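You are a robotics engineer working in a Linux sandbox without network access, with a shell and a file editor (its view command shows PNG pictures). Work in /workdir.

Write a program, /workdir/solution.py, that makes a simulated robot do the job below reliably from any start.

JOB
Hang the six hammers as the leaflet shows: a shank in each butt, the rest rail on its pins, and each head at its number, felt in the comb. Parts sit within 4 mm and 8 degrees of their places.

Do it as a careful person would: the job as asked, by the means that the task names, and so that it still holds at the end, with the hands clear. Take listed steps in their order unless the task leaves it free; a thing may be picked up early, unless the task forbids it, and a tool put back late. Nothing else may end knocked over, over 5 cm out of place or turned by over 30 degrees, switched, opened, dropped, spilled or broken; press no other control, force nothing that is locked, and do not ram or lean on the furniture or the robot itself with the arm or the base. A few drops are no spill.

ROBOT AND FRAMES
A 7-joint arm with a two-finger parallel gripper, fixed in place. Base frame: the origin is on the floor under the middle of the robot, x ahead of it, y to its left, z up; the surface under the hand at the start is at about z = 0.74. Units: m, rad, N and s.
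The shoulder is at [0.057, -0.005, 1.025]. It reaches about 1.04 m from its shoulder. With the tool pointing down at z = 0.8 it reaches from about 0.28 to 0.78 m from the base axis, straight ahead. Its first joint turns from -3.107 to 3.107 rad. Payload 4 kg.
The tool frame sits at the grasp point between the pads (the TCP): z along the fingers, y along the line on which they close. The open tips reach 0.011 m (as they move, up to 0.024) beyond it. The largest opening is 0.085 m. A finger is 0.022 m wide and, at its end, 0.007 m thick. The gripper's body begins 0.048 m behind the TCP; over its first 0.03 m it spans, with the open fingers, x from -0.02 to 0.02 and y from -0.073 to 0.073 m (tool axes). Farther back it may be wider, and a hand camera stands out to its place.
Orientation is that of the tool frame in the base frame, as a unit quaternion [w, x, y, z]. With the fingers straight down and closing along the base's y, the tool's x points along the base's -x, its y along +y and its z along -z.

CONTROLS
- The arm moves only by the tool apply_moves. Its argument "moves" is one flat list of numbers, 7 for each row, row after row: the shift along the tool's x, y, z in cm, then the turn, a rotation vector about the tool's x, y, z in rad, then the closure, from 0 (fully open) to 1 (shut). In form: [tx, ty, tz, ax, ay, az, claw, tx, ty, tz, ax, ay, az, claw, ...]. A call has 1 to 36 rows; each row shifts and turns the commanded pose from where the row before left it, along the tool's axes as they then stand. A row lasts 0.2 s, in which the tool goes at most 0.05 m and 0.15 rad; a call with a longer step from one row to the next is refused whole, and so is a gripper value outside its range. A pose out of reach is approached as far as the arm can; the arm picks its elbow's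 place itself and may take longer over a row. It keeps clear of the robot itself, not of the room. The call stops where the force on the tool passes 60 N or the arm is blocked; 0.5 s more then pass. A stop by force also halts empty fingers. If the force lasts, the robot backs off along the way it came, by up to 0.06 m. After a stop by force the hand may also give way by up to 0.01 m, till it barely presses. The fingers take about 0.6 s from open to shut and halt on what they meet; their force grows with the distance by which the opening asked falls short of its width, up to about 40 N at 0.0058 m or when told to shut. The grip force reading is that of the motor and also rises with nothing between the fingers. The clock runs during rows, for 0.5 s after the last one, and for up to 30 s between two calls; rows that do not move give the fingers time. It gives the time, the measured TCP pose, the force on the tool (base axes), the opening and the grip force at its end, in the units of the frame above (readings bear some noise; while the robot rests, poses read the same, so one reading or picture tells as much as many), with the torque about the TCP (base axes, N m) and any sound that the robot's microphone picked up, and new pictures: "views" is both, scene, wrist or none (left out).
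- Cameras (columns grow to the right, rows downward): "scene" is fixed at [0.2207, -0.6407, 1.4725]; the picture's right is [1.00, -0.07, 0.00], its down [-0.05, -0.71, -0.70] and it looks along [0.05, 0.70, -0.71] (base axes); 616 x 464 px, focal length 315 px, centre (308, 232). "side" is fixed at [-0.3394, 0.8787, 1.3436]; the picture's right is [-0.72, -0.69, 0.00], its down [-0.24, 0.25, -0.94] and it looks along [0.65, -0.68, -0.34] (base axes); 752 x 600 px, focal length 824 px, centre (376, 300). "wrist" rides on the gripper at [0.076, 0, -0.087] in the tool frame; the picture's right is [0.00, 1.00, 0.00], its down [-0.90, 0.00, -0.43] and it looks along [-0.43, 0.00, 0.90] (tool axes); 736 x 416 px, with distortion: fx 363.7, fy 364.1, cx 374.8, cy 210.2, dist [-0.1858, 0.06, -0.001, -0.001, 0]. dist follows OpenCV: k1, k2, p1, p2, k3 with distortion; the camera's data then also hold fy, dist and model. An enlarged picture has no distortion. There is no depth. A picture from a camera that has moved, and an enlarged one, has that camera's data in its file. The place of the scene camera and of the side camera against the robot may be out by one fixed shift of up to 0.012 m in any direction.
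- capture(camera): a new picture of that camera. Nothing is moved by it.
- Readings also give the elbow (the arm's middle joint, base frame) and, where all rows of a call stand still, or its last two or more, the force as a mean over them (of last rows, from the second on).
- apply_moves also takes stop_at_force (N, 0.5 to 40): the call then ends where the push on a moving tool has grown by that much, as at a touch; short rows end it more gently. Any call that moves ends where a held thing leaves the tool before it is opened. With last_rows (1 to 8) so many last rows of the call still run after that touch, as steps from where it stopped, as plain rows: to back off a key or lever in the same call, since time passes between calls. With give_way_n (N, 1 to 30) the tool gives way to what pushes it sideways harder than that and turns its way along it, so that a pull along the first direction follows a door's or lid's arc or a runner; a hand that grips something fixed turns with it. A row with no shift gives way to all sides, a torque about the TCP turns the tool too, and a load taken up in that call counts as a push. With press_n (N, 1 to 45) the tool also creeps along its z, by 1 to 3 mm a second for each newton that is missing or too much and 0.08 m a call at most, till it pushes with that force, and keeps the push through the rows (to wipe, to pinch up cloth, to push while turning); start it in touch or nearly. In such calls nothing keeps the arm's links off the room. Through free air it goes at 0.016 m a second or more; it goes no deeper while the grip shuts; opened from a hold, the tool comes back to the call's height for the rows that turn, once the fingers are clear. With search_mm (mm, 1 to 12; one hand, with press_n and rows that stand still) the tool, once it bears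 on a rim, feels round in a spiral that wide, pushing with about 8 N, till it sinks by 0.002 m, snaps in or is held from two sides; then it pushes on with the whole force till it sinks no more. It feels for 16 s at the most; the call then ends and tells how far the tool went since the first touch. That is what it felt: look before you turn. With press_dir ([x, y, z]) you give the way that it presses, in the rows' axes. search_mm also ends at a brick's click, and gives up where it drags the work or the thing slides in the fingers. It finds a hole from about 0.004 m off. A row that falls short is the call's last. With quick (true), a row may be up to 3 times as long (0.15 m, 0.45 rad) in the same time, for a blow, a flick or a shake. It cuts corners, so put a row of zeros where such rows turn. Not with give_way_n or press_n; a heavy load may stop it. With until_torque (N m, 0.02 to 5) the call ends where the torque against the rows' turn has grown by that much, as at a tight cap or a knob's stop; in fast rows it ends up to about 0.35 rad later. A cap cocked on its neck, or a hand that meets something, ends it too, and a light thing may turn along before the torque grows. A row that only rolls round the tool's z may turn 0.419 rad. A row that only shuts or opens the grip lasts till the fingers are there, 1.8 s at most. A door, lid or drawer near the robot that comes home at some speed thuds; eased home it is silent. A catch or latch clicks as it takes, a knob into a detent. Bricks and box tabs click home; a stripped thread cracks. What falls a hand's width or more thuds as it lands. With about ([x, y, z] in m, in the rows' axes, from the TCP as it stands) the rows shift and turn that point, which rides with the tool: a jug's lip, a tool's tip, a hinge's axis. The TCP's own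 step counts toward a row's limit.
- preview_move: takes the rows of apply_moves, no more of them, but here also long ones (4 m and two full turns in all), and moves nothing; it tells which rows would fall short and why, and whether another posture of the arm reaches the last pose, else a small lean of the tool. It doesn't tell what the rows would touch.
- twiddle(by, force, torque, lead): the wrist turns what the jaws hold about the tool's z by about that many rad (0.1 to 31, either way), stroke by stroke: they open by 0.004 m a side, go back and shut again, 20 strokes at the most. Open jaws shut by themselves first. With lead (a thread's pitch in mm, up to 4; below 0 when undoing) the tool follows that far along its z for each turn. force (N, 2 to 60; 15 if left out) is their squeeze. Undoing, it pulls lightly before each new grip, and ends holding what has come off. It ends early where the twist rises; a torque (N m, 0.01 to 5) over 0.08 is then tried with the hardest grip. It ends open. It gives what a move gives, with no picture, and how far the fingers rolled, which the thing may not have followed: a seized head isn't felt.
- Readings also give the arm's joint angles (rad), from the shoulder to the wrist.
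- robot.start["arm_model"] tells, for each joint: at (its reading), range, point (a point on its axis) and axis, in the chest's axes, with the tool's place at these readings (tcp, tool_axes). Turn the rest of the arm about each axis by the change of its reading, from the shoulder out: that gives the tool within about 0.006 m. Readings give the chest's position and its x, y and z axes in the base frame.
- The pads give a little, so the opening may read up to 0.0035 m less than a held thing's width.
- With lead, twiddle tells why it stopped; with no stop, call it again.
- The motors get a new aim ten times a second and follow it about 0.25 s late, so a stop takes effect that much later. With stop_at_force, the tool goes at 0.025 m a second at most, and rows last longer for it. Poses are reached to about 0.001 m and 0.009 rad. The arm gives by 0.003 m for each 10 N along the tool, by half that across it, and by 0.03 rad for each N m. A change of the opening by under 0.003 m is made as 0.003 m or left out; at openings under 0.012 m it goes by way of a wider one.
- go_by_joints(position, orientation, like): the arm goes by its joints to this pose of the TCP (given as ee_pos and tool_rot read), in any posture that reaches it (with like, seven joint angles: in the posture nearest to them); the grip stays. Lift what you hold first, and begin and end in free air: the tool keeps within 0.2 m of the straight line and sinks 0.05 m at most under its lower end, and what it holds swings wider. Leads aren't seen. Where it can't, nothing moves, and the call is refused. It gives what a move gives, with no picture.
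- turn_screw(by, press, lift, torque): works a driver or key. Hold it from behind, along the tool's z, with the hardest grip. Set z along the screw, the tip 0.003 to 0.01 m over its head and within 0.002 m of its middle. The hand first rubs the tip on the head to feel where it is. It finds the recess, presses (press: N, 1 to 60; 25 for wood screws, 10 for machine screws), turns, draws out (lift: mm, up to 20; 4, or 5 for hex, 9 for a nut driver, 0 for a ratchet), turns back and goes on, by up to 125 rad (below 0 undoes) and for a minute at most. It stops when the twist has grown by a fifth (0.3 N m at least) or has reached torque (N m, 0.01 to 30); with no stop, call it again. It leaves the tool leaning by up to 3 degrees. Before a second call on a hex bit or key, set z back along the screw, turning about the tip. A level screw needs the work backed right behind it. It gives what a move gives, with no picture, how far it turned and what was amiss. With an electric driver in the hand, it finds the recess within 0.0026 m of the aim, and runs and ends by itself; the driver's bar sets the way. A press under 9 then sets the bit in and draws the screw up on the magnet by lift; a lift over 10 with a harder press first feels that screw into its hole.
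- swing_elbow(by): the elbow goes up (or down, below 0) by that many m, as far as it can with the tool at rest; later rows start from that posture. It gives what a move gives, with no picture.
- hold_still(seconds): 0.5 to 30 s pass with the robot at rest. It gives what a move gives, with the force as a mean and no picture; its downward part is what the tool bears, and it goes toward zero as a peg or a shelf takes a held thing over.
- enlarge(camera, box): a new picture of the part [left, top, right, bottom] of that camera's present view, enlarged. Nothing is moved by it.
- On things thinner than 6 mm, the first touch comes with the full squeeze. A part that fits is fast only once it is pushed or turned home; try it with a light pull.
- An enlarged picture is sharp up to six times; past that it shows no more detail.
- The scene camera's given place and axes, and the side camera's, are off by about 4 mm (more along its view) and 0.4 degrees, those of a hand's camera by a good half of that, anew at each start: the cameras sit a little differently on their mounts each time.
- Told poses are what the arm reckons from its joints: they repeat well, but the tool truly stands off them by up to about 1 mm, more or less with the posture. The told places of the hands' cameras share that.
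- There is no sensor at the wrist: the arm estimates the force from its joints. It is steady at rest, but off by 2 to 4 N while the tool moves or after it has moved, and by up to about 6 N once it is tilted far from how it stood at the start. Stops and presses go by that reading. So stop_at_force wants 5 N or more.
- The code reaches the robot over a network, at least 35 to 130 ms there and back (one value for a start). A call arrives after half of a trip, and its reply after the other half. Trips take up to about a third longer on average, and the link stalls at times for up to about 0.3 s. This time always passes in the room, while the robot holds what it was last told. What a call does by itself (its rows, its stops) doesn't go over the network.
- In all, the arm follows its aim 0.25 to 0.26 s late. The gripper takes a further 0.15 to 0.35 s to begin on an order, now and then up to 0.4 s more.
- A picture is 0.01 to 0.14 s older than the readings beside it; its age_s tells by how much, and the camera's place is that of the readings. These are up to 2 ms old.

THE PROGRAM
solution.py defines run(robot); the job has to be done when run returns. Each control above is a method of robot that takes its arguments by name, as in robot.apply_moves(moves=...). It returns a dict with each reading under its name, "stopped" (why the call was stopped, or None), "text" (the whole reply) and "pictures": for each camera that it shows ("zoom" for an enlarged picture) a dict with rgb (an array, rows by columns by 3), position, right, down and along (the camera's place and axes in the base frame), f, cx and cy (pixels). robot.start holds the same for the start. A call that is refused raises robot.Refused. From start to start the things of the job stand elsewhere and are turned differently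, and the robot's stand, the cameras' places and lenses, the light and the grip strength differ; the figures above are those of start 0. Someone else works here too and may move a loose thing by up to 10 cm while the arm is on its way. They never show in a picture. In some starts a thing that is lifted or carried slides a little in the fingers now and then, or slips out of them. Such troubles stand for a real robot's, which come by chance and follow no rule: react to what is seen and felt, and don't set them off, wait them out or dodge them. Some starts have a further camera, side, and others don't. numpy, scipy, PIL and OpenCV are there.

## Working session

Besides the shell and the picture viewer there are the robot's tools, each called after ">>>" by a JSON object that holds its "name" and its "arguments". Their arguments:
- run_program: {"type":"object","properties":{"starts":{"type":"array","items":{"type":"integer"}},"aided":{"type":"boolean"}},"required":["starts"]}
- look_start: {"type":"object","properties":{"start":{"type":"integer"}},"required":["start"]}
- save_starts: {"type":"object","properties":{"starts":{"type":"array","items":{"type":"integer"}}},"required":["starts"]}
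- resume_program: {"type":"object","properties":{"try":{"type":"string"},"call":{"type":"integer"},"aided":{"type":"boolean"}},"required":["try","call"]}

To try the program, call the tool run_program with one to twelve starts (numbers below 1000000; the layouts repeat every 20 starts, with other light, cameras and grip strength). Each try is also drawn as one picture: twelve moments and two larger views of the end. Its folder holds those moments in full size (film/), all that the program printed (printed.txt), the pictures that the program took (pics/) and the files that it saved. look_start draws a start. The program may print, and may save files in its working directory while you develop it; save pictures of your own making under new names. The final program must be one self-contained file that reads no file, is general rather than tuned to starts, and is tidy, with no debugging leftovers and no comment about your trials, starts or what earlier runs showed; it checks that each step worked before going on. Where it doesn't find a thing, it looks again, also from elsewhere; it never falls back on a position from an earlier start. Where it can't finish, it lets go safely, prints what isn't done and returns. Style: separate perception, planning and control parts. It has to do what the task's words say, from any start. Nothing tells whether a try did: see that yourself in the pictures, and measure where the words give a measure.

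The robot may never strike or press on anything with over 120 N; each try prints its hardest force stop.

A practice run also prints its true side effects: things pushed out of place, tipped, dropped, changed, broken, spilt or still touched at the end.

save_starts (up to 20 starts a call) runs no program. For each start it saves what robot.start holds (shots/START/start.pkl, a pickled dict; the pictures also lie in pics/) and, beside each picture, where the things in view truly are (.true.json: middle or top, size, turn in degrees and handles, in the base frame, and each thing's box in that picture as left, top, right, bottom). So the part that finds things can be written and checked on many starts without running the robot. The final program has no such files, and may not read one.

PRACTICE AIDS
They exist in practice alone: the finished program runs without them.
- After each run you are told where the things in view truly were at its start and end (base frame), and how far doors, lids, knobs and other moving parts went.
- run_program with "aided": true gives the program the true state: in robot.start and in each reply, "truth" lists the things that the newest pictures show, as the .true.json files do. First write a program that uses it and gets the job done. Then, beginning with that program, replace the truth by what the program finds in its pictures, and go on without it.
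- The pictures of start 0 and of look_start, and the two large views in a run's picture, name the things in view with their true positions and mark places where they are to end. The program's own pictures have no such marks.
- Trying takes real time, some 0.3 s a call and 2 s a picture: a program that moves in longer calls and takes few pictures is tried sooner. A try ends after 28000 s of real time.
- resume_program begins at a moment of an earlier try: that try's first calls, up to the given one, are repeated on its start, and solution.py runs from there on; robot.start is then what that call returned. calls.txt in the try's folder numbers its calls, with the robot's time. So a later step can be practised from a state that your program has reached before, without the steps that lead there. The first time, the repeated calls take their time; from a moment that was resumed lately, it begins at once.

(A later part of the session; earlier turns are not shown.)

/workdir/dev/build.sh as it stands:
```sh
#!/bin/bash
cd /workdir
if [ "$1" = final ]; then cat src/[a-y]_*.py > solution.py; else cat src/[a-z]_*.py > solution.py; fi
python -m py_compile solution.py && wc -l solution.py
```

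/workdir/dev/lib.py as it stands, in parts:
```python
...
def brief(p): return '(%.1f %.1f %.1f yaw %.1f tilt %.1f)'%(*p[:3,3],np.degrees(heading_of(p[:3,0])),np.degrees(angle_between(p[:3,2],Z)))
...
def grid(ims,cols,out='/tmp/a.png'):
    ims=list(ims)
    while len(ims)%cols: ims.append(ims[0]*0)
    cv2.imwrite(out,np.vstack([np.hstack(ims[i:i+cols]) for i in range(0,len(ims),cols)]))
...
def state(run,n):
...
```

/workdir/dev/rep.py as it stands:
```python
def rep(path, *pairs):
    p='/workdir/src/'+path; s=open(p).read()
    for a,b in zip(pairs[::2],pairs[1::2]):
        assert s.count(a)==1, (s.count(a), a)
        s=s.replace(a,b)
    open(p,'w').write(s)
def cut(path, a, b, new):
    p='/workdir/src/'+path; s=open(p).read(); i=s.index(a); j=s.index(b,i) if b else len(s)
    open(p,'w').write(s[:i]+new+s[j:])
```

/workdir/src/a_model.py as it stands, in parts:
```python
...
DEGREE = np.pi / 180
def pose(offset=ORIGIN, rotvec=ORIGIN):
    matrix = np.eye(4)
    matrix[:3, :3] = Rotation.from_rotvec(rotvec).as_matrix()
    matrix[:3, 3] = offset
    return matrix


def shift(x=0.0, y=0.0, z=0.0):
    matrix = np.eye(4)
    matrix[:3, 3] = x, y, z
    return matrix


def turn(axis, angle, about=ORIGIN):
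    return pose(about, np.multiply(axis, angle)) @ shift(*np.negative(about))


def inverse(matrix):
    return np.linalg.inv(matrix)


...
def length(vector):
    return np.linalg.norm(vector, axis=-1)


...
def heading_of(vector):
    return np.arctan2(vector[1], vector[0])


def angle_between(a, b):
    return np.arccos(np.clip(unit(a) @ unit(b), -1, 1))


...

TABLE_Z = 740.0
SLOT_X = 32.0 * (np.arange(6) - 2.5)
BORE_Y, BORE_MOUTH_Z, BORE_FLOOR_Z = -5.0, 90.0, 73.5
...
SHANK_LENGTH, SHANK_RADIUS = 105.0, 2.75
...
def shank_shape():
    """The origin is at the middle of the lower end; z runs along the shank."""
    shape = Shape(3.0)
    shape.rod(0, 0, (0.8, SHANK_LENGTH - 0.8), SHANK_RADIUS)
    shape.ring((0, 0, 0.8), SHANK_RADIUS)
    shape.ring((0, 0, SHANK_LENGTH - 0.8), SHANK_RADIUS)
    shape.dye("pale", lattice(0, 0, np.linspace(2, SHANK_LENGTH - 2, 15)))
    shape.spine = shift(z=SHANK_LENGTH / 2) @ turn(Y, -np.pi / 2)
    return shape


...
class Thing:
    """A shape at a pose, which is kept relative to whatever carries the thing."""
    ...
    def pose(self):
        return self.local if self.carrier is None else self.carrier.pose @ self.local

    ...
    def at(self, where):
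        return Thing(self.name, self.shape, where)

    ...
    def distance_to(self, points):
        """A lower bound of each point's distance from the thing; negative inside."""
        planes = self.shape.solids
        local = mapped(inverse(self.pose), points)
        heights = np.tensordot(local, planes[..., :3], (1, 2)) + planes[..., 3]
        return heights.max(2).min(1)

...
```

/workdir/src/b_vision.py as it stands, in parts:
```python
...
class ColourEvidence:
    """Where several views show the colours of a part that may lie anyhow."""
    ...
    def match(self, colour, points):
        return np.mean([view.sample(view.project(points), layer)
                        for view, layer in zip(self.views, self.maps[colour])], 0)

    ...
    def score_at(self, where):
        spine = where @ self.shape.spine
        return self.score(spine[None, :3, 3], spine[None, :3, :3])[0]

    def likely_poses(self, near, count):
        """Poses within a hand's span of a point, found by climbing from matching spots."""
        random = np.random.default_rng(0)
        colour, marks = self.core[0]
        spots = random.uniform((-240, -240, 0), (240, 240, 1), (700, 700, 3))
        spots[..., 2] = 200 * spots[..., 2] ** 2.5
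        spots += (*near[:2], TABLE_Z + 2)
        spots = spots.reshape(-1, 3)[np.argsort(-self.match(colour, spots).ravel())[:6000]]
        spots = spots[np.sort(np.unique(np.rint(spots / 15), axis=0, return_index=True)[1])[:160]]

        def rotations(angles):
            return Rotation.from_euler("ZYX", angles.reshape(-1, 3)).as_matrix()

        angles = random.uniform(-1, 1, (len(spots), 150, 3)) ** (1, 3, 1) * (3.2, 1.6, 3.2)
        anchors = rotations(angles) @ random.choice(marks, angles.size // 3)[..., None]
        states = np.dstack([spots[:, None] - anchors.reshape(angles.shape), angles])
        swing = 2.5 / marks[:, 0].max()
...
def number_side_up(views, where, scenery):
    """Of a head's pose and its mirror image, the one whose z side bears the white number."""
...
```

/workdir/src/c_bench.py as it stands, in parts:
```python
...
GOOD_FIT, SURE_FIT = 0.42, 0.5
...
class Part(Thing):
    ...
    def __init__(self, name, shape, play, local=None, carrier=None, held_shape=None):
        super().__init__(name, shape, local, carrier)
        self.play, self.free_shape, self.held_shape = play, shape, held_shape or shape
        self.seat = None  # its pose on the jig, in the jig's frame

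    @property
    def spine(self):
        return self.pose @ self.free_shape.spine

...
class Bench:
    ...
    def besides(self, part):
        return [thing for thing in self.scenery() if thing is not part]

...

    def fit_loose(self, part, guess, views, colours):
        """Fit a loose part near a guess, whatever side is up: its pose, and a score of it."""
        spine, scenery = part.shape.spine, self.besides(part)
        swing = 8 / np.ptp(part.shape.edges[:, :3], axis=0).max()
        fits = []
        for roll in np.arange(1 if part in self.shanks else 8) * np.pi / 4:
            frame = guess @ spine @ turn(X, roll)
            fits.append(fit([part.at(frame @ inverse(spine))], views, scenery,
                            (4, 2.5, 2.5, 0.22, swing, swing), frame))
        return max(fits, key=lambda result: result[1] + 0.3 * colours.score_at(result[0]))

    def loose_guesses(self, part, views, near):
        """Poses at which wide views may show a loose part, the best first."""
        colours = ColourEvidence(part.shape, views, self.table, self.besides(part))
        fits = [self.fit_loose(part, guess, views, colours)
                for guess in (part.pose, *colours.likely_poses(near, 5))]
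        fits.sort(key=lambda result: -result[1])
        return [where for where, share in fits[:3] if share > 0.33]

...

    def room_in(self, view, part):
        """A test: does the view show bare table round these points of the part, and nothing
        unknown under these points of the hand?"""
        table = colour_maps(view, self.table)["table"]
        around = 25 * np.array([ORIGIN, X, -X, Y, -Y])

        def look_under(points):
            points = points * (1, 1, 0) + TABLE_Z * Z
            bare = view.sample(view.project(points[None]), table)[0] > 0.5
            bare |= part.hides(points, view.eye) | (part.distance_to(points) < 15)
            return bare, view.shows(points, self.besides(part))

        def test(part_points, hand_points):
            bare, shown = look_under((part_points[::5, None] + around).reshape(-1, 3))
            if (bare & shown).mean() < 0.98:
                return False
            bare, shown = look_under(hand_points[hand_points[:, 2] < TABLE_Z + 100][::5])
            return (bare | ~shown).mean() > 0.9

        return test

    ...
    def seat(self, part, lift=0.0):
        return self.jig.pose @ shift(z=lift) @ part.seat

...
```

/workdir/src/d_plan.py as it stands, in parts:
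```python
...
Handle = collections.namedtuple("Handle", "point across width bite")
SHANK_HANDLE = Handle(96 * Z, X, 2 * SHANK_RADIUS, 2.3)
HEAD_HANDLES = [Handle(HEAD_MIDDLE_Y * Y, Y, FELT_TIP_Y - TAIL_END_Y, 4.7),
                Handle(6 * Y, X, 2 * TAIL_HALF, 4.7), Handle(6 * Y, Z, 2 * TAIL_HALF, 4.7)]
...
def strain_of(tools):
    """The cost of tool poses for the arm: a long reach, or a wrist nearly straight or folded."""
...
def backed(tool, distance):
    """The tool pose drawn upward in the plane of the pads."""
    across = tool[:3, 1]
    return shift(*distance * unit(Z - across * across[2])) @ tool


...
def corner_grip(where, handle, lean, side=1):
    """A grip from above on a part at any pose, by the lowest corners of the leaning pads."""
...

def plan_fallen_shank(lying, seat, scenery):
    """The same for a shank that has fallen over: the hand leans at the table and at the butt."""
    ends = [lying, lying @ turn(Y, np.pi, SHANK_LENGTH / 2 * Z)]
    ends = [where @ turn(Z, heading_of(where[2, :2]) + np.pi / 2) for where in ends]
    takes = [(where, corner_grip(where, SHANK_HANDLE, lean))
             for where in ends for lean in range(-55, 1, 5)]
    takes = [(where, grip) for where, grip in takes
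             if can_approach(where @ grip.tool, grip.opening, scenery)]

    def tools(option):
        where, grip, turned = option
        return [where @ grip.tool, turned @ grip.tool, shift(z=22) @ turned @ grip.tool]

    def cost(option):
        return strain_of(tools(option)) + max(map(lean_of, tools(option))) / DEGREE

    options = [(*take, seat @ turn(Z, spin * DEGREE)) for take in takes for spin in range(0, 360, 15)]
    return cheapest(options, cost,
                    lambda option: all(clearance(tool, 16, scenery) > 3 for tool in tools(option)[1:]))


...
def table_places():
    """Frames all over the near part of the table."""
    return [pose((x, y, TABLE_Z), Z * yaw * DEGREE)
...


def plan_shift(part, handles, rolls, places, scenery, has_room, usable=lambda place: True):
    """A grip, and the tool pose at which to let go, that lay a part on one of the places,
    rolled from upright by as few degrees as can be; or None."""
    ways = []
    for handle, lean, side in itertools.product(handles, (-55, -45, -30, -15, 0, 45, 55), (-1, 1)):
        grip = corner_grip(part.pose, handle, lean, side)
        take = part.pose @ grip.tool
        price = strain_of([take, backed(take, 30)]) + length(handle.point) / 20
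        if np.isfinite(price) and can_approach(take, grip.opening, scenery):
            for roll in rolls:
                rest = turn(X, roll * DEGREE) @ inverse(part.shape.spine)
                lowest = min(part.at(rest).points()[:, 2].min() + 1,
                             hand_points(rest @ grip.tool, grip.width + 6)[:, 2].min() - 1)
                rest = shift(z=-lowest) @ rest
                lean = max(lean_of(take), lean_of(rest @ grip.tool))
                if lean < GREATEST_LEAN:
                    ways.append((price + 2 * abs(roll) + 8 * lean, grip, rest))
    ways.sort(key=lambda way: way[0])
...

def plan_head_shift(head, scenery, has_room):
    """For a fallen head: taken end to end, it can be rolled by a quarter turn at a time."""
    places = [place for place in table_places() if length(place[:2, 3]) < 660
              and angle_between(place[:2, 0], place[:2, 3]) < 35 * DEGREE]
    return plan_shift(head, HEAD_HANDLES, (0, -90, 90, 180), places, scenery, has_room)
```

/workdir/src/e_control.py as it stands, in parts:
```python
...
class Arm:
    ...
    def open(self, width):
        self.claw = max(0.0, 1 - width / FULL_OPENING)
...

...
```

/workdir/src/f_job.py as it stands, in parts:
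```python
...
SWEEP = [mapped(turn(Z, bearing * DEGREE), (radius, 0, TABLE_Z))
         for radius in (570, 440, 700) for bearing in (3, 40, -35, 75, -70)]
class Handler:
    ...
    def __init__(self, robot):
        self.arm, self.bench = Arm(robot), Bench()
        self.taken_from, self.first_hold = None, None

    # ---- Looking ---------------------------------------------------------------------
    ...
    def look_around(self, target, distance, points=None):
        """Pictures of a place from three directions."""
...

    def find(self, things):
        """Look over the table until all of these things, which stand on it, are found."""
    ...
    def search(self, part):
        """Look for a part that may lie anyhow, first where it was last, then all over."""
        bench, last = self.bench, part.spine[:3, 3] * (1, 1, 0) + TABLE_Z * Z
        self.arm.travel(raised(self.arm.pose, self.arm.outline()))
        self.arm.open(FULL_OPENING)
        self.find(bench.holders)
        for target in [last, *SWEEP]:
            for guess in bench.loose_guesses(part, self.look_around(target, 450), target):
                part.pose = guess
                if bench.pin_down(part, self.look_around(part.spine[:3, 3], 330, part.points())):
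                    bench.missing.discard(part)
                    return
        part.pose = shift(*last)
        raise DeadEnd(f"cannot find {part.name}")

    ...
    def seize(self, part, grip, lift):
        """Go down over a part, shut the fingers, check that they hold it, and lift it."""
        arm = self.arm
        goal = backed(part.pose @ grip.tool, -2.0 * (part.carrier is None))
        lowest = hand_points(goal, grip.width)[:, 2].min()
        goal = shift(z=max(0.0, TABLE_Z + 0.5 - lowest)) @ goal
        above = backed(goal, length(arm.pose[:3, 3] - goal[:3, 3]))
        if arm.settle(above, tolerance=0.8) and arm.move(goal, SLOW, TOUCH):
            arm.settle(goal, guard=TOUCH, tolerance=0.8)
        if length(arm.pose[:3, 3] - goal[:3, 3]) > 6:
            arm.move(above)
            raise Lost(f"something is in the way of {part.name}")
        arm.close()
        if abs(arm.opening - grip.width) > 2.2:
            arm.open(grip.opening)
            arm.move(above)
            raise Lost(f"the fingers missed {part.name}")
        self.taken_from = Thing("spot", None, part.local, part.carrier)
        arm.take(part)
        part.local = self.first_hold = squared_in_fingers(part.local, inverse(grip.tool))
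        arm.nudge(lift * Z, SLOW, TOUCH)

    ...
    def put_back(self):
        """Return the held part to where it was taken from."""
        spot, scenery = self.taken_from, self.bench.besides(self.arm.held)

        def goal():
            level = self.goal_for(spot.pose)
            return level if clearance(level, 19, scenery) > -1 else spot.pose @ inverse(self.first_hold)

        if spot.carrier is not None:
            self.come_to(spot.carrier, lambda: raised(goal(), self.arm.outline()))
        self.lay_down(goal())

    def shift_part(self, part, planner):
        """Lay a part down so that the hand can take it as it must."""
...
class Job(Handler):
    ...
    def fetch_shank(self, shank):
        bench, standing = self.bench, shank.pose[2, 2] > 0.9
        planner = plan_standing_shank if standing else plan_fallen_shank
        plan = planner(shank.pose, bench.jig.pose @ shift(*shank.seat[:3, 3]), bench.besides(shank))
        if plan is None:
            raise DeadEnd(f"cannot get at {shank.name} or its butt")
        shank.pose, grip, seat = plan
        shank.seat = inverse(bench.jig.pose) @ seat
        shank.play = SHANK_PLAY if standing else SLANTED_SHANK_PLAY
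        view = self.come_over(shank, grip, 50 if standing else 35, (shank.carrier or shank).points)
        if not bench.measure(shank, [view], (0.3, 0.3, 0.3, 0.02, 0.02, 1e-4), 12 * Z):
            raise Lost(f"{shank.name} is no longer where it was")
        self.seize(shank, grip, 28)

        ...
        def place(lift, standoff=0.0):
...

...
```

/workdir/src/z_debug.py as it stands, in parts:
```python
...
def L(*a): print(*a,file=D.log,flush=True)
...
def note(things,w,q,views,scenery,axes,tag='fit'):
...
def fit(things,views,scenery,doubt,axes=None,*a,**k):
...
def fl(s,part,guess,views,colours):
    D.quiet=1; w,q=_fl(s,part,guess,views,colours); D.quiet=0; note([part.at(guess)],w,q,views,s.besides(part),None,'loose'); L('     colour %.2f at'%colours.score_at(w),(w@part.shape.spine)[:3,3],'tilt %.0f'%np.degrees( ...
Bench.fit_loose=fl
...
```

View /tmp/a.png

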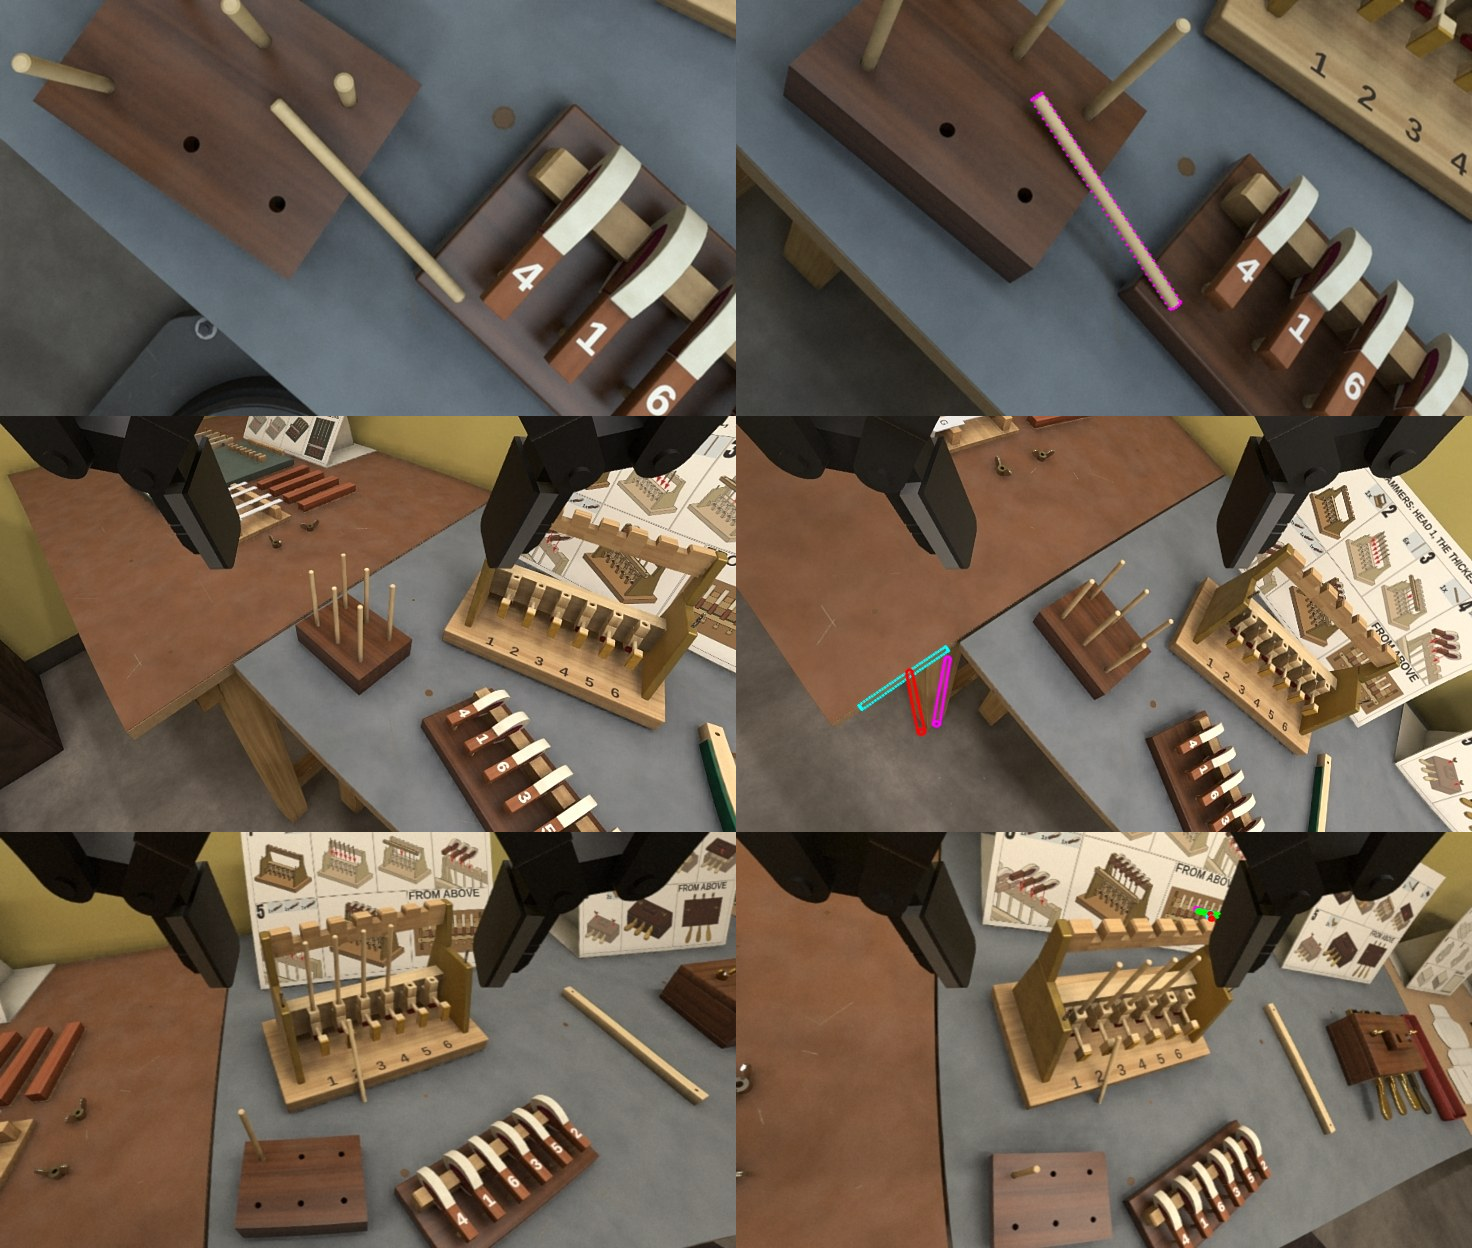

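```bash
cd /workdir; python - <<'E'
exec(open('dev/rep.py').read())
rep('a_model.py','shape.spine = shift(z=SHANK_LENGTH / 2) @ turn(Y, -np.pi / 2)','shape.spine = shift(z=SHANK_LENGTH / 2) @ turn(X, np.pi / 2) @ turn(Z, np.pi / 2)')
rep('d_plan.py','''SHANK_HANDLE = Handle(96 * Z, X, 2 * SHANK_RADIUS, 2.3)
''','''SHANK_HANDLES = [Handle(z * Z, X, 2 * SHANK_RADIUS, 2.3) for z in (96, 74, 52, 30, 9)]
''','''def plan_fallen_shank(lying, seat, scenery):''','''def spun_level(shank_pose):
    """The pose of a shank that does not stand, spun till its x axis is level and y points down."""
    return shank_pose @ turn(Z, heading_of(shank_pose[2, :2]) + np.pi / 2)


def plan_fallen_shank(lying, seat, scenery):''','''    ends = [lying, lying @ turn(Y, np.pi, SHANK_LENGTH / 2 * Z)]
    ends = [where @ turn(Z, heading_of(where[2, :2]) + np.pi / 2) for where in ends]
    takes = [(where, corner_grip(where, SHANK_HANDLE, lean))
''','''    ends = [spun_level(lying), spun_level(lying @ turn(Y, np.pi, SHANK_LENGTH / 2 * Z))]
    takes = [(where, corner_grip(where, SHANK_HANDLES[0], lean))
''','''        price = strain_of([take, backed(take, 30)]) + length(handle.point) / 20
''','''        price = strain_of([take, backed(take, 30)])
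        price += length(handle.point - part.shape.spine[:3, 3]) / 20
''','''def plan_head_shift(head, scenery, has_room):
    """For a fallen head: taken end to end, it can be rolled by a quarter turn at a time."""
    places = [place for place in table_places() if length(place[:2, 3]) < 660
              and angle_between(place[:2, 0], place[:2, 3]) < 35 * DEGREE]
    return plan_shift(head, HEAD_HANDLES, (0, -90, 90, 180), places, scenery, has_room)
''','''def plan_head_shift(head, scenery, has_room):
    """For a fallen head: taken end to end, it can be rolled by a quarter turn at a time."""
    places = [place for place in table_places() if length(place[:2, 3]) < 660
              and angle_between(place[:2, 0], place[:2, 3]) < 35 * DEGREE]
    return plan_shift(head, HEAD_HANDLES, (0, -90, 90, 180), places, scenery, has_room)


def plan_shank_shift(shank, seat, scenery, has_room):
    """For a fallen shank that leaves the hand no room at either end."""
    rest = shift(z=SHANK_RADIUS) @ inverse(shank.shape.spine)
    places = [place for place in table_places() if length(place[:2, 3]) < 660]
    return plan_shift(shank, SHANK_HANDLES, (0,), places, scenery, has_room,
                      lambda place: plan_fallen_shank(place @ rest, seat, scenery) is not None)
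''')
cut('f_job.py','        bench, standing = self.bench, shank.pose[2, 2] > 0.9','        shank.pose, grip, seat = plan','''        bench, standing = self.bench, shank.pose[2, 2] > 0.95
        butt = bench.jig.pose @ shift(*shank.seat[:3, 3])
        planner = plan_standing_shank if standing else plan_fallen_shank
        plan = planner(shank.pose, butt, bench.besides(shank))
        if plan is None:
            shank.pose = spun_level(shank.pose)
            return self.shift_part(shank, functools.partial(plan_shank_shift, shank, butt))
''')
rep('f_job.py','''        self.find(bench.holders)
        for target in [last, *SWEEP]:
            for guess in bench.loose_guesses(part, self.look_around(target, 450), target):
''','''        self.find(bench.holders)
        known = [part.pose, bench.seat(part), part.source.pose]
        for target in [last, *SWEEP]:
            for guess in bench.loose_guesses(part, self.look_around(target, 450), target, known):
''','''        self.taken_from = Thing("spot", None, part.local, part.carrier)
''','''        part.source = Thing("spot", None, part.local, part.carrier)
''','''        self.taken_from, self.first_hold = None, None
''','''        self.first_hold = None
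''','''        spot, scenery = self.taken_from, self.bench.besides(self.arm.held)
''','''        spot, scenery = self.arm.held.source, self.bench.besides(self.arm.held)
''')
rep('c_bench.py','''        self.seat = None  # its pose on the jig, in the jig's frame
''','''        self.seat = None  # its pose on the jig, in the jig's frame
        self.source = Thing("spot", None, self.local, carrier)  # where it was last picked up
''','''    def loose_guesses(self, part, views, near):
        """Poses at which wide views may show a loose part, the best first."""
''','''    def loose_guesses(self, part, views, near, known):
        """Poses at which wide views may show a loose part, the best first: known ones, and
        others near a point."""
''','''                for guess in (part.pose, *colours.likely_poses(near, 5))]''','''                for guess in known + colours.likely_poses(near, 60 if part in self.shanks else 5)]''')
rep('b_vision.py','''        spots = spots.reshape(-1, 3)[np.argsort(-self.match(colour, spots).ravel())[:6000]]
''','''        match = self.match(colour, spots) * (length(spots[..., :2]) < WORK_RADIUS)
        spots = spots.reshape(-1, 3)[np.argsort(-match.ravel())[:6000]]
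''')
rep('a_model.py','TABLE_Z = 740.0\n','TABLE_Z, WORK_RADIUS = 740.0, 850.0\n')
E
cat > dev/t12.py <<'E'
exec(open('/workdir/dev/lib.py').read())
run=sys.argv[1]; ns=[int(a) for a in sys.argv[3:]]
S=[state(run,n) for n in ns]; b=S[-1][0]; views=[s[3] for s in S]
part=[t for t in b.everything if t.name==sys.argv[2]][0]
c=ColourEvidence(part.shape,views,b.table,b.besides(part))
ims=[]
for col in c.maps:
    ims+=[cv2.cvtColor((m*255).clip(0,255).astype(np.uint8),cv2.COLOR_GRAY2BGR)[::-1,::-1] for m in c.maps[col]]
grid([cv2.resize(i,None,fx=.6,fy=.6) for i in ims],3)
t=time.time()
G=c.likely_poses(part.spine[:3,3],60 if part in b.shanks else 5)
F=[(k,*b.fit_loose(part,g,views,c)) for k,g in enumerate(G)]
for k,g,q in sorted(F,key=lambda r:-r[2])[:5]: print(k,brief(g@part.shape.spine),'col %.2f q %.2f'%(c.score_at(g),q))
print(time.time()-t, brief(part.spine))
E
python dev/t12.py 021_start101 'shank 1' 13 14 15; python dev/t12.py 021_start102 'shank 5' 38 39 40
```

```text
25 (500.6 264.0 810.6 yaw -153.6 tilt 90.0) col 0.50 q 0.64
27 (394.0 341.8 739.1 yaw -89.8 tilt 100.5) col 0.00 q 0.50
28 (394.1 311.9 739.0 yaw 90.1 tilt 61.6) col 0.00 q 0.48
19 (735.9 95.6 860.1 yaw -23.4 tilt 60.7) col 0.53 q 0.37
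16 (798.5 115.8 833.5 yaw 23.9 tilt 141.4) col 0.65 q 0.37
2.5311310291290283 (500.3 263.4 921.4 yaw -14.3 tilt 89.9)
14 (842.7 -164.3 798.6 yaw 132.2 tilt 22.5) col 0.72 q 0.58
48 (797.6 86.4 783.3 yaw 174.8 tilt 128.5) col 0.31 q 0.57
51 (608.6 64.9 790.0 yaw 10.2 tilt 71.2) col 0.34 q 0.53
29 (822.1 -43.8 790.4 yaw -16.4 tilt 74.3) col 0.55 q 0.49
3 (863.7 -107.6 785.8 yaw 154.6 tilt 132.6) col 0.80 q 0.47
2.731703758239746 (599.5 61.1 1011.5 yaw 20.4 tilt 89.9)
```

```bash
cd /workdir; python - <<'E'
exec(open('dev/rep.py').read())
cut('c_bench.py','    def fit_loose(self','    def room_in','''    def rests(self, part, where):
        """Whether a part at this pose would touch the table or a known thing."""
        points = part.at(where).points()
        gaps = [thing.distance_to(points).min() for thing in self.besides(part)]
        return min(points[:, 2].min() - TABLE_Z, *gaps) < 5

    def fit_loose(self, part, guess, views, colours):
        """Fit a loose part near a guess, whatever side is up: its pose, and a score of it."""
        spine, scenery = part.shape.spine, self.besides(part)
        swing = 8 / np.ptp(part.shape.edges[:, :3], axis=0).max()
        fits = []
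        for roll in np.arange(1 if part in self.shanks else 8) * np.pi / 4:
            frame = guess @ spine @ turn(X, roll)
            fits.append(fit([part.at(frame @ inverse(spine))], views, scenery,
                            (4, 2.5, 2.5, 0.22, swing, swing), frame))
        where, share = max(fits, key=lambda result: result[1] + 0.3 * colours.score_at(result[0]))
        return where, share * (colours.score_at(where) > 0.2 and self.rests(part, where))

    def loose_guesses(self, part, views, near, known):
        """Poses at which wide views may show a loose part, the best first: known ones, and
        others near a point."""
        colours = ColourEvidence(part.shape, views, self.table, self.besides(part))
        guesses = known + colours.likely_poses(near, 60 if part in self.shanks else 6)
        fits = [self.fit_loose(part, guess, views, colours) for guess in guesses]
        fits = [(where, share) for where, share in fits if share > 0.36]
        fits.sort(key=lambda result: length(result[0][:2, 3] - near[:2]) / 1500 - result[1])
        return [where for where, _ in fits[:3]]

    def pin_down(self, part, views):
        """Measure a loose part in close views, right side up; False if it is not there."""
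        colours = ColourEvidence(part.shape, views, self.table, self.besides(part))
        where, share = self.fit_loose(part, part.pose, views, colours)
        if part in self.heads:
            where = number_side_up(views, where, self.besides(part))
        elif where[2, 2] < 0:
            where = where @ turn(Y, np.pi, part.shape.spine[:3, 3])
        height = part.at(where).points()[:, 2].min() - TABLE_Z
        part.pose = shift(z=-height * (height < 4)) @ where
        return share >= SURE_FIT

''')
rep('z_debug.py',"note([part.at(guess)],w,q,views,s.besides(part),None,'loose'); L('     colour %.2f at'%colours.score_at(w),(w@part.shape.spine)[:3,3],'tilt %.0f'%np.degrees(angle_between(w[:3,2],Z))); return w,q",
"""
    if q>.36: note([part.at(guess)],w,q,views,s.besides(part),None,'loose'); L('     colour %.2f at'%colours.score_at(w),(w@part.shape.spine)[:3,3],'tilt %.0f'%np.degrees(angle_between(w[:3,2],Z)))
    return w,q""")
E
python dev/t12.py 021_start102 'shank 5' 38 39 40; grep -A60 '^DROP' runs/021_start103/log.txt | grep -E 'PINNED|TRUE|DROP|==' | cut -c1-100 | head -30; python - <<'E'
import glob,re,numpy as np
for d in sorted(glob.glob('/workdir/runs/021*')):
    q=np.array([[float(x) for x in m.split()] for m in re.findall(r' q ((?:-?\d\.\d\d ){7})',open(d+'/log.txt').read())])
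    print(d[-12:],q.min(0),q.max(0))
E
```

```text
51 (608.6 64.9 790.0 yaw 10.2 tilt 71.2) col 0.34 q 0.53
20 (866.7 -14.9 773.3 yaw -23.0 tilt 55.9) col 0.76 q 0.32
17 (893.5 -21.8 763.9 yaw 164.0 tilt 29.8) col 0.69 q 0.31
27 (858.5 123.8 767.4 yaw 5.9 tilt 77.1) col 0.57 q 0.30
13 (869.1 25.3 773.0 yaw -12.2 tilt 42.0) col 0.76 q 0.27
2.9699857234954834 (599.5 61.1 1011.5 yaw 20.4 tilt 89.9)
DROP shank 1 [ 254.1  311.2 1012.2]
== search shank 1
== find 
   PINNED True
   TRUE-est [ 1.5  0.6 -1. ] tilt 4 est 3.9
== fetch_shank shank 1
DROP the rail [542.6 174.7 993.5]
== search the rail
== find 
   PINNED True
   TRUE-est [-1.4 -0.6 -1.8] tilt 0 est 8.2
== fetch_rail the rail
DROP head 2 [402.9 141.7 970.2]
== search head 2
== find 
   PINNED True
   TRUE-est [ 0.5 -2.4  0.6] tilt 16 est 16.2
== fetch_head head 2
021_start100 [-0.2   0.08 -0.3   0.96 -0.61  0.64 -3.04] [1.15 0.74 1.02 2.13 0.47 1.9  2.78]
021_start101 [-0.96 -0.77 -1.17  0.47 -1.16  0.88 -3.06] [2.25 1.12 2.63 2.52 0.96 2.05 3.06]
021_start102 [-1.64 -1.06 -1.23  0.43 -1.09  0.6  -3.07] [1.96 1.13 3.06 2.41 0.91 2.05 3.05]
021_start103 [-2.39 -1.03 -3.05  0.83 -1.09  0.38 -3.06] [1.41 1.11 1.46 2.27 1.16 1.94 3.06]
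```

```bash
cd /workdir; python - <<'E'
exec(open('dev/rep.py').read())
rep('c_bench.py','''        height = part.at(where).points()[:, 2].min() - TABLE_Z
        part.pose''','''        if part is self.rail and abs(where[2, 0]) < 0.025:
            roll = np.rint(heading_of(where[2, [2, 1]]) / (np.pi / 2)) * np.pi / 2
            where = pose(where[:3, 3], Z * heading_of(where[:3, 0])) @ turn(X, roll)
        height = part.at(where).points()[:, 2].min() - TABLE_Z
        part.pose''')
E
python - <<'E'
exec(open('/workdir/dev/lib.py').read())
for r in (8,80,-100):
    where=pose((1,2,3),Z*1.)@turn(X,r*DEGREE); print(np.degrees(heading_of(where[2,[2,1]])))
E
dev/build.sh
```

```text
8.0
80.0
-100.0
2057 solution.py
```

>>> {"name": "run_program", "arguments": {"starts": [100,101,102,104], "aided": true}}

```text
start 100: the program ran to its end; ended at 820 s after 495 calls; force stops 0; side effects: none; picture: runs/022_start100/film.png
truly, at the start (base frame, m): hammer jig middle [0.609, 0.059, 0.828], turned -76.0 degrees; hammer shank middle [0.346, 0.266, 0.802], turned -85.0 degrees; felt hammer head middle [0.413, 0.067, 0.779], turned -93.0 degrees; hammer shank middle [0.394, 0.27, 0.802], turned -85.0 degrees; felt hammer head middle [0.407, -0.061, 0.779], turned -93.0 degrees; hammer shank middle [0.35, 0.226, 0.802], turned -85.0 degrees; felt hammer head middle [0.41, 0.003, 0.779], turned -93.0 degrees; hammer shank middle [0.398, 0.23, 0.802], turned -85.0 degrees; felt hammer head middle [0.415, 0.099, 0.779], turned -93.0 degrees; hammer shank middle [0.354, 0.186, 0.802], turned -85.0 degrees; felt hammer head middle [0.408, -0.029, 0.779], turned -93.0 degrees; hammer shank middle [0.402, 0.191, 0.802], turned -85.0 degrees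; felt hammer head middle [0.412, 0.035, 0.779], turned -93.0 degrees; hammer rest rail middle [0.609, -0.236, 0.748], turned 176.0 degrees; brass wing nut middle [0.595, -0.443, 0.822], turned -90.0 degrees; left pedal middle [0.547, -0.469, 0.779], turned -90.0 degrees
truly, at the end (base frame, m): hammer jig middle [0.609, 0.059, 0.828], turned -76.0 degrees; hammer shank middle [0.601, 0.074, 0.866], turned -119.0 degrees; felt hammer head middle [0.611, 0.142, 0.917], turned -76.0 degrees; hammer shank middle [0.623, -0.02, 0.866], turned -125.0 degrees; felt hammer head middle [0.619, 0.111, 0.917], turned -76.0 degrees; hammer shank middle [0.593, 0.104, 0.866], turned 104.0 degrees; felt hammer head middle [0.626, 0.08, 0.917], turned -76.0 degrees; hammer shank middle [0.616, 0.011, 0.866], turned -118.0 degrees; felt hammer head middle [0.634, 0.048, 0.917], turned -77.0 degrees; hammer shank middle [0.585, 0.136, 0.866], turned -92.0 degrees; felt hammer head middle [0.642, 0.017, 0.917], turned -76.0 degrees; hammer shank middle [0.608, 0.042, 0.866], turned -109.0 degrees; felt hammer head middle [0.649, -0.014, 0.917], turned -77.0 degrees; hammer rest rail middle [0.59, 0.054, 0.866], turned -76.0 degrees; leaflet middle [0.858, 0.011, 0.873], turned -91.0 degrees; head rack middle [0.407, 0.018, 0.761], turned -93.0 degrees
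drops {'shank 2': 0.47, 'the rail': 0.07, 'head 4': 0.34}
t=61 pic 14 call 45 setback: shank 2 slipped out of the fingers
t=421 pic 69 call 255 setback: the rail slipped out of the fingers
t=649 pic 103 call 394 setback: head 4 slipped out of the fingers
end t=820 pics 129 calls 495

start 101: the program ran to its end; ended at 715 s after 421 calls; force stops 0; side effects: none; picture: runs/022_start101/film.png
truly, at the start (base frame, m): hammer jig middle [0.72, 0.107, 0.828], turned -77.0 degrees; hammer shank middle [0.503, 0.344, 0.802], turned -92.0 degrees; felt hammer head middle [0.524, 0.096, 0.779], turned -111.0 degrees; hammer shank middle [0.551, 0.342, 0.802], turned -92.0 degrees; felt hammer head middle [0.477, -0.024, 0.779], turned -111.0 degrees; hammer shank middle [0.502, 0.304, 0.802], turned -92.0 degrees; felt hammer head middle [0.501, 0.036, 0.779], turned -111.0 degrees; hammer shank middle [0.55, 0.302, 0.802], turned -92.0 degrees; felt hammer head middle [0.535, 0.126, 0.779], turned -111.0 degrees; hammer shank middle [0.501, 0.264, 0.802], turned -92.0 degrees; felt hammer head middle [0.489, 0.006, 0.779], turned -111.0 degrees; hammer shank middle [0.549, 0.262, 0.802], turned -92.0 degrees; felt hammer head middle [0.512, 0.066, 0.779], turned -111.0 degrees; hammer rest rail middle [0.603, -0.134, 0.748], turned 19.0 degrees; shank stand middle [0.526, 0.303, 0.755], turned -92.0 degrees
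truly, at the end (base frame, m): hammer jig middle [0.72, 0.107, 0.828], turned -77.0 degrees; hammer shank middle [0.719, 0.09, 0.867], turned -122.0 degrees; felt hammer head middle [0.722, 0.19, 0.917], turned -77.0 degrees; hammer shank middle [0.733, 0.028, 0.866], turned -125.0 degrees; felt hammer head middle [0.731, 0.159, 0.917], turned -77.0 degrees; hammer shank middle [0.705, 0.152, 0.866], turned -114.0 degrees; felt hammer head middle [0.737, 0.127, 0.917], turned -76.0 degrees; hammer shank middle [0.726, 0.06, 0.867], turned -117.0 degrees; felt hammer head middle [0.744, 0.095, 0.917], turned -77.0 degrees; hammer shank middle [0.697, 0.184, 0.866], turned -99.0 degrees; felt hammer head middle [0.752, 0.066, 0.917], turned -79.0 degrees; hammer shank middle [0.711, 0.121, 0.866], turned -110.0 degrees; felt hammer head middle [0.659, 0.097, 0.771], turned 101.0 degrees; hammer rest rail middle [0.701, 0.103, 0.866], turned -77.0 degrees; head rack middle [0.503, 0.052, 0.761], turned -111.0 degrees
drops {'shank 1': 0.21, 'the rail': 0.28, 'head 6': 0.88}
t=30 pic 8 call 22 setback: shank 1 slipped out of the fingers
t=309 pic 56 call 201 setback: the rail slipped out of the fingers
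t=659 pic 101 call 396 setback: head 6 slipped out of the fingers
t=714 pic 112 call 420 setback: cannot get at head 6
Stopped: cannot get at head 6. Not hung: head 6.
end t=715 pics 112 calls 421

start 102: the program ran to its end; ended at 1253 s after 652 calls; force stops 0; side effects: none; picture: runs/022_start102/film.png
truly, at the start (base frame, m): hammer jig middle [0.685, 0.03, 0.828], turned -79.0 degrees; hammer shank middle [0.469, 0.186, 0.802], turned -96.0 degrees; felt hammer head middle [0.447, -0.012, 0.779], turned -71.0 degrees; hammer shank middle [0.517, 0.181, 0.802], turned -96.0 degrees; felt hammer head middle [0.489, -0.133, 0.779], turned -71.0 degrees; hammer shank middle [0.465, 0.147, 0.802], turned -96.0 degrees; felt hammer head middle [0.468, -0.073, 0.779], turned -71.0 degrees; hammer shank middle [0.513, 0.141, 0.802], turned -96.0 degrees; felt hammer head middle [0.436, 0.018, 0.779], turned -71.0 degrees; hammer shank middle [0.461, 0.107, 0.802], turned -96.0 degrees; felt hammer head middle [0.478, -0.103, 0.779], turned -71.0 degrees; hammer shank middle [0.508, 0.102, 0.802], turned -96.0 degrees; felt hammer head middle [0.457, -0.043, 0.779], turned -71.0 degrees; hammer rest rail middle [0.608, -0.35, 0.748], turned -167.0 degrees; head rack middle [0.459, -0.059, 0.761], turned -71.0 degrees; brass wing nut middle [0.645, -0.543, 0.822], turned -90.0 degrees
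truly, at the end (base frame, m): hammer jig middle [0.685, 0.03, 0.828], turned -79.0 degrees; hammer shank middle [0.677, 0.045, 0.866], turned -119.0 degrees; felt hammer head middle [0.447, -0.012, 0.779], turned -71.0 degrees; hammer shank middle [0.695, -0.05, 0.866], turned -123.0 degrees; felt hammer head middle [0.489, -0.133, 0.779], turned -71.0 degrees; hammer shank middle [0.671, 0.076, 0.866], turned -109.0 degrees; felt hammer head middle [0.468, -0.073, 0.779], turned -71.0 degrees; hammer shank middle [0.689, -0.018, 0.866], turned 41.0 degrees; felt hammer head middle [0.436, 0.018, 0.779], turned -71.0 degrees; hammer shank middle [0.665, 0.108, 0.866], turned -77.0 degrees; felt hammer head middle [0.478, -0.103, 0.779], turned -71.0 degrees; hammer shank middle [0.683, 0.013, 0.866], turned -108.0 degrees; felt hammer head middle [0.457, -0.043, 0.779], turned -71.0 degrees; hammer rest rail middle [0.656, -0.397, 0.748], turned -122.0 degrees; brass wing nut middle [0.645, -0.543, 0.822], turned -90.0 degrees; left pedal middle [0.597, -0.568, 0.779], turned -90.0 degrees
drops {'shank 5': 0.74, 'the rail': 0.39, 'head 3': 0.08}
t=167 pic 35 call 127 setback: shank 5 slipped out of the fingers
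t=436 pic 72 call 259 setback: the rail slipped out of the fingers
t=819 pic 120 call 419 setback: the rail slipped out of the fingers
t=904 pic 132 call 464 setback: something is in the way of the rail
t=990 pic 144 call 511 setback: something is in the way of the rail
t=1076 pic 156 call 557 setback: something is in the way of the rail
t=1164 pic 168 call 604 setback: something is in the way of the rail
t=1250 pic 180 call 650 setback: something is in the way of the rail
Stopped: the rail will not go to its place. Not hung: the rail, head 1, head 2, head 3, head 4, head 5, head 6.
end t=1253 pics 180 calls 652

start 104: the program ran to its end; ended at 1715 s after 835 calls; force stops 0; side effects: none; picture: runs/022_start104/film.png
truly, at the start (base frame, m): hammer jig middle [0.677, 0.0, 0.828], turned 88.0 degrees; hammer shank middle [0.373, 0.186, 0.802], turned -104.0 degrees; felt hammer head middle [0.481, -0.021, 0.779], turned -118.0 degrees; hammer shank middle [0.42, 0.175, 0.802], turned -104.0 degrees; felt hammer head middle [0.421, -0.134, 0.779], turned -118.0 degrees; hammer shank middle [0.363, 0.148, 0.802], turned -104.0 degrees; felt hammer head middle [0.451, -0.078, 0.779], turned -118.0 degrees; hammer shank middle [0.41, 0.136, 0.802], turned -104.0 degrees; felt hammer head middle [0.496, 0.007, 0.779], turned -118.0 degrees; hammer shank middle [0.354, 0.109, 0.802], turned -104.0 degrees; felt hammer head middle [0.436, -0.106, 0.779], turned -118.0 degrees; hammer shank middle [0.4, 0.097, 0.802], turned -104.0 degrees; felt hammer head middle [0.466, -0.05, 0.779], turned -118.0 degrees; hammer rest rail middle [0.621, -0.326, 0.748], turned -7.0 degrees; head rack middle [0.455, -0.062, 0.761], turned -118.0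 degrees; shank stand middle [0.387, 0.142, 0.755], turned -104.0 degrees
truly, at the end (base frame, m): hammer jig middle [0.677, 0.0, 0.828], turned 88.0 degrees; hammer shank middle [0.682, 0.016, 0.866], turned -133.0 degrees; felt hammer head middle [0.652, -0.08, 0.917], turned 88.0 degrees; hammer shank middle [0.684, 0.079, 0.866], turned -123.0 degrees; felt hammer head middle [0.654, -0.048, 0.917], turned 88.0 degrees; hammer shank middle [0.68, -0.048, 0.866], turned -135.0 degrees; felt hammer head middle [0.655, -0.016, 0.917], turned 88.0 degrees; hammer shank middle [0.683, 0.048, 0.866], turned -121.0 degrees; felt hammer head middle [0.656, 0.017, 0.917], turned 88.0 degrees; hammer shank middle [0.679, -0.08, 0.866], turned -133.0 degrees; felt hammer head middle [0.656, 0.049, 0.917], turned 88.0 degrees; hammer shank middle [0.681, -0.017, 0.866], turned -77.0 degrees; felt hammer head middle [0.459, -0.036, 0.765], turned -45.0 degrees; hammer rest rail middle [0.696, -0.001, 0.866], turned 88.0 degrees; head rack middle [0.456, -0.063, 0.761], turned -118.0 degrees; shank stand middle [0.386, 0.141, 0.755], turned -104.0 degrees
drops {'shank 3': 0.28, 'the rail': 0.2, 'head 6': 0.29}
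t=104 pic 20 call 72 setback: shank 3 slipped out of the fingers
t=440 pic 72 call 257 setback: the rail slipped out of the fingers
t=793 pic 123 call 462 setback: head 6 slipped out of the fingers
t=898 pic 139 call 505 setback: something is in the way of head 6
t=1001 pic 155 call 547 setback: something is in the way of head 6
t=1099 pic 171 call 588 setback: something is in the way of head 6
t=1198 pic 185 call 627 setback: something is in the way of head 6
t=1301 pic 199 call 667 setback: something is in the way of head 6
t=1405 pic 215 call 709 setback: something is in the way of head 6
t=1508 pic 231 call 751 setback: something is in the way of head 6
t=1610 pic 246 call 792 setback: something is in the way of head 6
t=1713 pic 262 call 834 setback: something is in the way of head 6
Stopped: head 6 will not go to its place. Not hung: head 6.
end t=1715 pics 262 calls 835
```

```bash
cd /workdir; awk '/^PIC 72 /,/^PIC 133 /' runs/022_start102/log.txt | grep -E '^==|!!|DROP|PINNED|TRUE|stopped|PIC (120|132)' | cut -c1-170 | head -60;  awk '/^PIC 131 /,/^PIC 133 /' runs/022_start102/log.txt | cut -c1-170 | head -20; echo; awk '/^PIC 137 /,/^PIC 140 /' runs/022_start104/log.txt | cut -c1-170 | head -24; python - <<'E'
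import cv2,numpy as np
ims=[cv2.imread('/workdir/runs/%s/o%03d.jpg'%a) for a in [('022_start102',129),('022_start102',132),('022_start104',137),('022_start104',139),('022_start101',110),('022_start101',111)]]
cv2.imwrite('/tmp/a.png',cv2.resize(np.vstack([np.hstack(ims[i:i+2]) for i in (0,2,4)]),None,fx=.8,fy=.8,interpolation=cv2.INTER_AREA))
E
```

```text
DROP the rail [ 606.8 -349.2  954.7]
!! SETBACK the rail slipped out of the fingers
== search the rail
== find 
   PINNED True
   TRUE-est [-1.1 -0.2  0.6] tilt 90 est 90.0
== fetch_rail the rail
== shift_part the rail 
== lay_down 
== let_go  22.8 35
== search the rail
== find 
   PINNED True
   TRUE-est [-0.1 -0.3 -1.3] tilt 90 est 90.0
== fetch_rail the rail
== shift_part the rail 
== lay_down 
== let_go  22.8 35
== search the rail
== find 
   PINNED True
   TRUE-est [-0.4 -0.3 -1.6] tilt 90 est 90.0
== fetch_rail the rail
== shift_part the rail 
== lay_down 
== let_go  22.8 35
== search the rail
== find 
   PINNED True
   TRUE-est [ 0.3 -0.2 -0.3] tilt 90 est 90.0
== fetch_rail the rail
== shift_part the rail 
PIC 120 f=363 t=807 call 413
== lay_down 
  mv 19   [ 603.1 -349.7  839.9] F [ 1.1 -2.8  3.2] op 0.0 S385 q 1.73 -1.45 1.82 2.10 -0.48 -1.12 -0.05 held@jig [ 369.3 -139.    90.8] [-30.9  11.2 -39.5] stopped in ro
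!! SETBACK the rail slipped out of the fingers
== search the rail
== find 
   PINNED True
   TRUE-est [ 0.2 -1.7  0. ] tilt 0 est 0.0
== fetch_rail the rail
PIC 132 f=363 t=882 call 450
  mv 12   [ 696.1 -285.1  785.3] F [-1.6 -0.4  1.7] op 35.6 S687 q 2.45 -1.46 1.65 0.77 -1.53 -1.63 3.06  stopped in row 3: the held thing left th 
!! SETBACK something is in the way of the rail
== search the rail
== find 
PIC 131 f=363 t=879 call 446
   fit e rail q=0.79 [ 0.1 -0.5 -0.5] [-0.1  0.1 -0.1] 1
  mv 2   [ 637.2 -322.5  972.8] F [ 1.3 -1.8  1.3] op 36.3 S689 q 2.36 -1.22 1.50 0.75 -1.57 -1.90 3.06   
  mv 15   [ 636.4 -321.9  972.4] F [ 1.1 -1.9  1.5] op 36.3 S688 q 2.36 -1.22 1.50 0.76 -1.57 -1.90 3.06   
  mv 11   [ 636.1 -321.6  970.6] F [ 0.6 -2.2  2.2] op 36.3 S687 q 2.35 -1.22 1.49 0.77 -1.57 -1.89 3.06   
PIC 132 f=363 t=882 call 450
   fit e rail q=0.79 [ 0.2 -0.8 -0.3] [-0.1  0.1 -0. ] 1
  mv 16   [ 636.2 -321.5  970.7] F [ 0.7 -2.2  2.1] op 36.3 S687 q 2.35 -1.22 1.49 0.76 -1.57 -1.89 3.06   
  mv 12   [ 639.2 -319.   970.9] F [ 0.7 -2.9  1.1] op 36.3 S689 q 2.36 -1.22 1.50 0.75 -1.57 -1.89 3.06   
  mv 11   [ 642.8 -318.   971.2] F [ 0.7 -3.2  1.1] op 36.3 S691 q 2.37 -1.21 1.53 0.73 -1.60 -1.88 3.06   
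  mv 11   [ 646.7 -315.3  972.6] F [-0.1 -2.6  0.8] op 36.3 S695 q 2.39 -1.21 1.53 0.71 -1.59 -1.88 3.07   
  mv 10   [ 650.3 -313.3  972.8] F [-0.3 -3.3  1.1] op 36.3 S697 q 2.40 -1.21 1.54 0.69 -1.59 -1.88 3.07   
  mv 36 g [ 649.6 -312.3  970.5] F [-0.1 -2.9  1.1] op 36.3 S695 q 2.40 -1.21 1.54 0.70 -1.59 -1.88 3.06   
  mv 8 g [ 649.4 -314.2  969.6] F [ 0.5 -2.1  0.9] op 36.3 S695 q 2.40 -1.22 1.54 0.70 -1.59 -1.87 3.07   
  mv 36 g [ 648.5 -314.1  967.1] F [ 0.8 -2.1  1.1] op 36.3 S693 q 2.39 -1.22 1.53 0.72 -1.59 -1.87 3.06   
  mv 8 g [ 648.4 -314.   966. ] F [ 0.6 -1.9  1.3] op 36.3 S692 q 2.39 -1.22 1.53 0.72 -1.59 -1.87 3.06   
  mv 31 g [ 682.5 -291.9  826.8] F [-0.3 -0.5  2.5] op 36.3 S679 q 2.41 -1.42 1.57 0.82 -1.50 -1.71 2.93   
  mv 10 g [ 692.8 -286.2  784.3] F [-2.7  0.3  2.7] op 36.3 S681 q 2.44 -1.48 1.59 0.81 -1.47 -1.65 2.92   
  mv 4 g [ 697.4 -283.1  776.5] F [-0.7  0.4  7.6] op 38.3 S682 q 2.44 -1.50 1.59 0.80 -1.46 -1.64 2.92   
  mv 3 g [ 697.8 -283.1  775.5] F [-4.4  1.7 15.4] op 38.3 S681 q 2.44 -1.50 1.59 0.81 -1.46 -1.63 2.91   

PIC 137 f=899 t=869 call 494
   loose head 6 q=0.87 [ 0.9 -0.2  1.4] [   0.7 -169.4    0.8] 3
     colour 0.57 at [457.2 -35.5 765.7] tilt 3
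   PINNED True
   TRUE-est [ 0.2 -0.9  0.6] tilt 177 est 177.4
== fetch_head head 6
== shift_part head 6 
  mv 36   [ 436.6  -22.9 1131.5] F [-0.8  1.6 -2. ] op 85.3 S557 q -0.56 0.19 -0.72 1.42 0.22 1.57 -1.64   
  mv 12   [ 441.3  -44.2 1176.4] F [-1.1  2.4 -1.7] op 85.3 S600 q -0.49 0.20 -0.49 1.24 0.10 1.72 -2.87   
PIC 138 f=363 t=881 call 497
  mv 2   [ 441.3  -44.2 1176.3] F [-1.2  2.4 -1.7] op 85.3 S599 q -0.49 0.20 -0.49 1.24 0.10 1.72 -2.87   
  mv 36   [451.6 -30.6 972.3] F [-2.7  1.9 -0.6] op 85.3 S522 q -0.88 0.96 -1.54 1.55 0.72 1.63 1.27   
  mv 8   [451.7 -29.4 811.7] F [-1.9  1.1 -0.1] op 85.3 S474 q -0.86 1.28 -1.46 1.74 1.02 1.45 1.54   
PIC 139 f=363 t=892 call 501
   fit head 6 q=0.75 [-1.1 -0.9 -0.2] [-0.   0.1  0.2] 1
  mv 2   [454.5 -27.8 812. ] F [-1.6  1.  -1.7] op 85.3 S474 q -0.85 1.27 -1.45 1.74 1.03 1.45 1.54   
  mv 2   [453.5 -26.9 812. ] F [-1.3  2.  -0.5] op 85.3 S473 q -0.85 1.27 -1.46 1.74 1.03 1.44 1.54   
  mv 9 g [452.6 -26.8 792.1] F [-1.6  3.   1.6] op 85.3 S469 q -0.85 1.29 -1.42 1.76 1.06 1.41 1.52  stopped in row 7: the force on the tool  
  mv 2   [453.2 -28.8 812.4] F [-2.1  2.7 -0.2] op 85.3 S472 q -0.86 1.26 -1.44 1.74 1.02 1.43 1.54   
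!! SETBACK something is in the way of head 6
== search head 6
  mv 7   [453.2 -28.9 954.4] F [-1.5  1.5  1.6] op 85.3 S517 q -0.87 1.05 -1.61 1.57 0.80 1.66 1.60   
  mv 2   [453.2 -28.9 954.3] F [-1.6  1.5  1.4] op 85.3 S517 q -0.87 1.05 -1.61 1.58 0.80 1.66 1.60   
== find 
```

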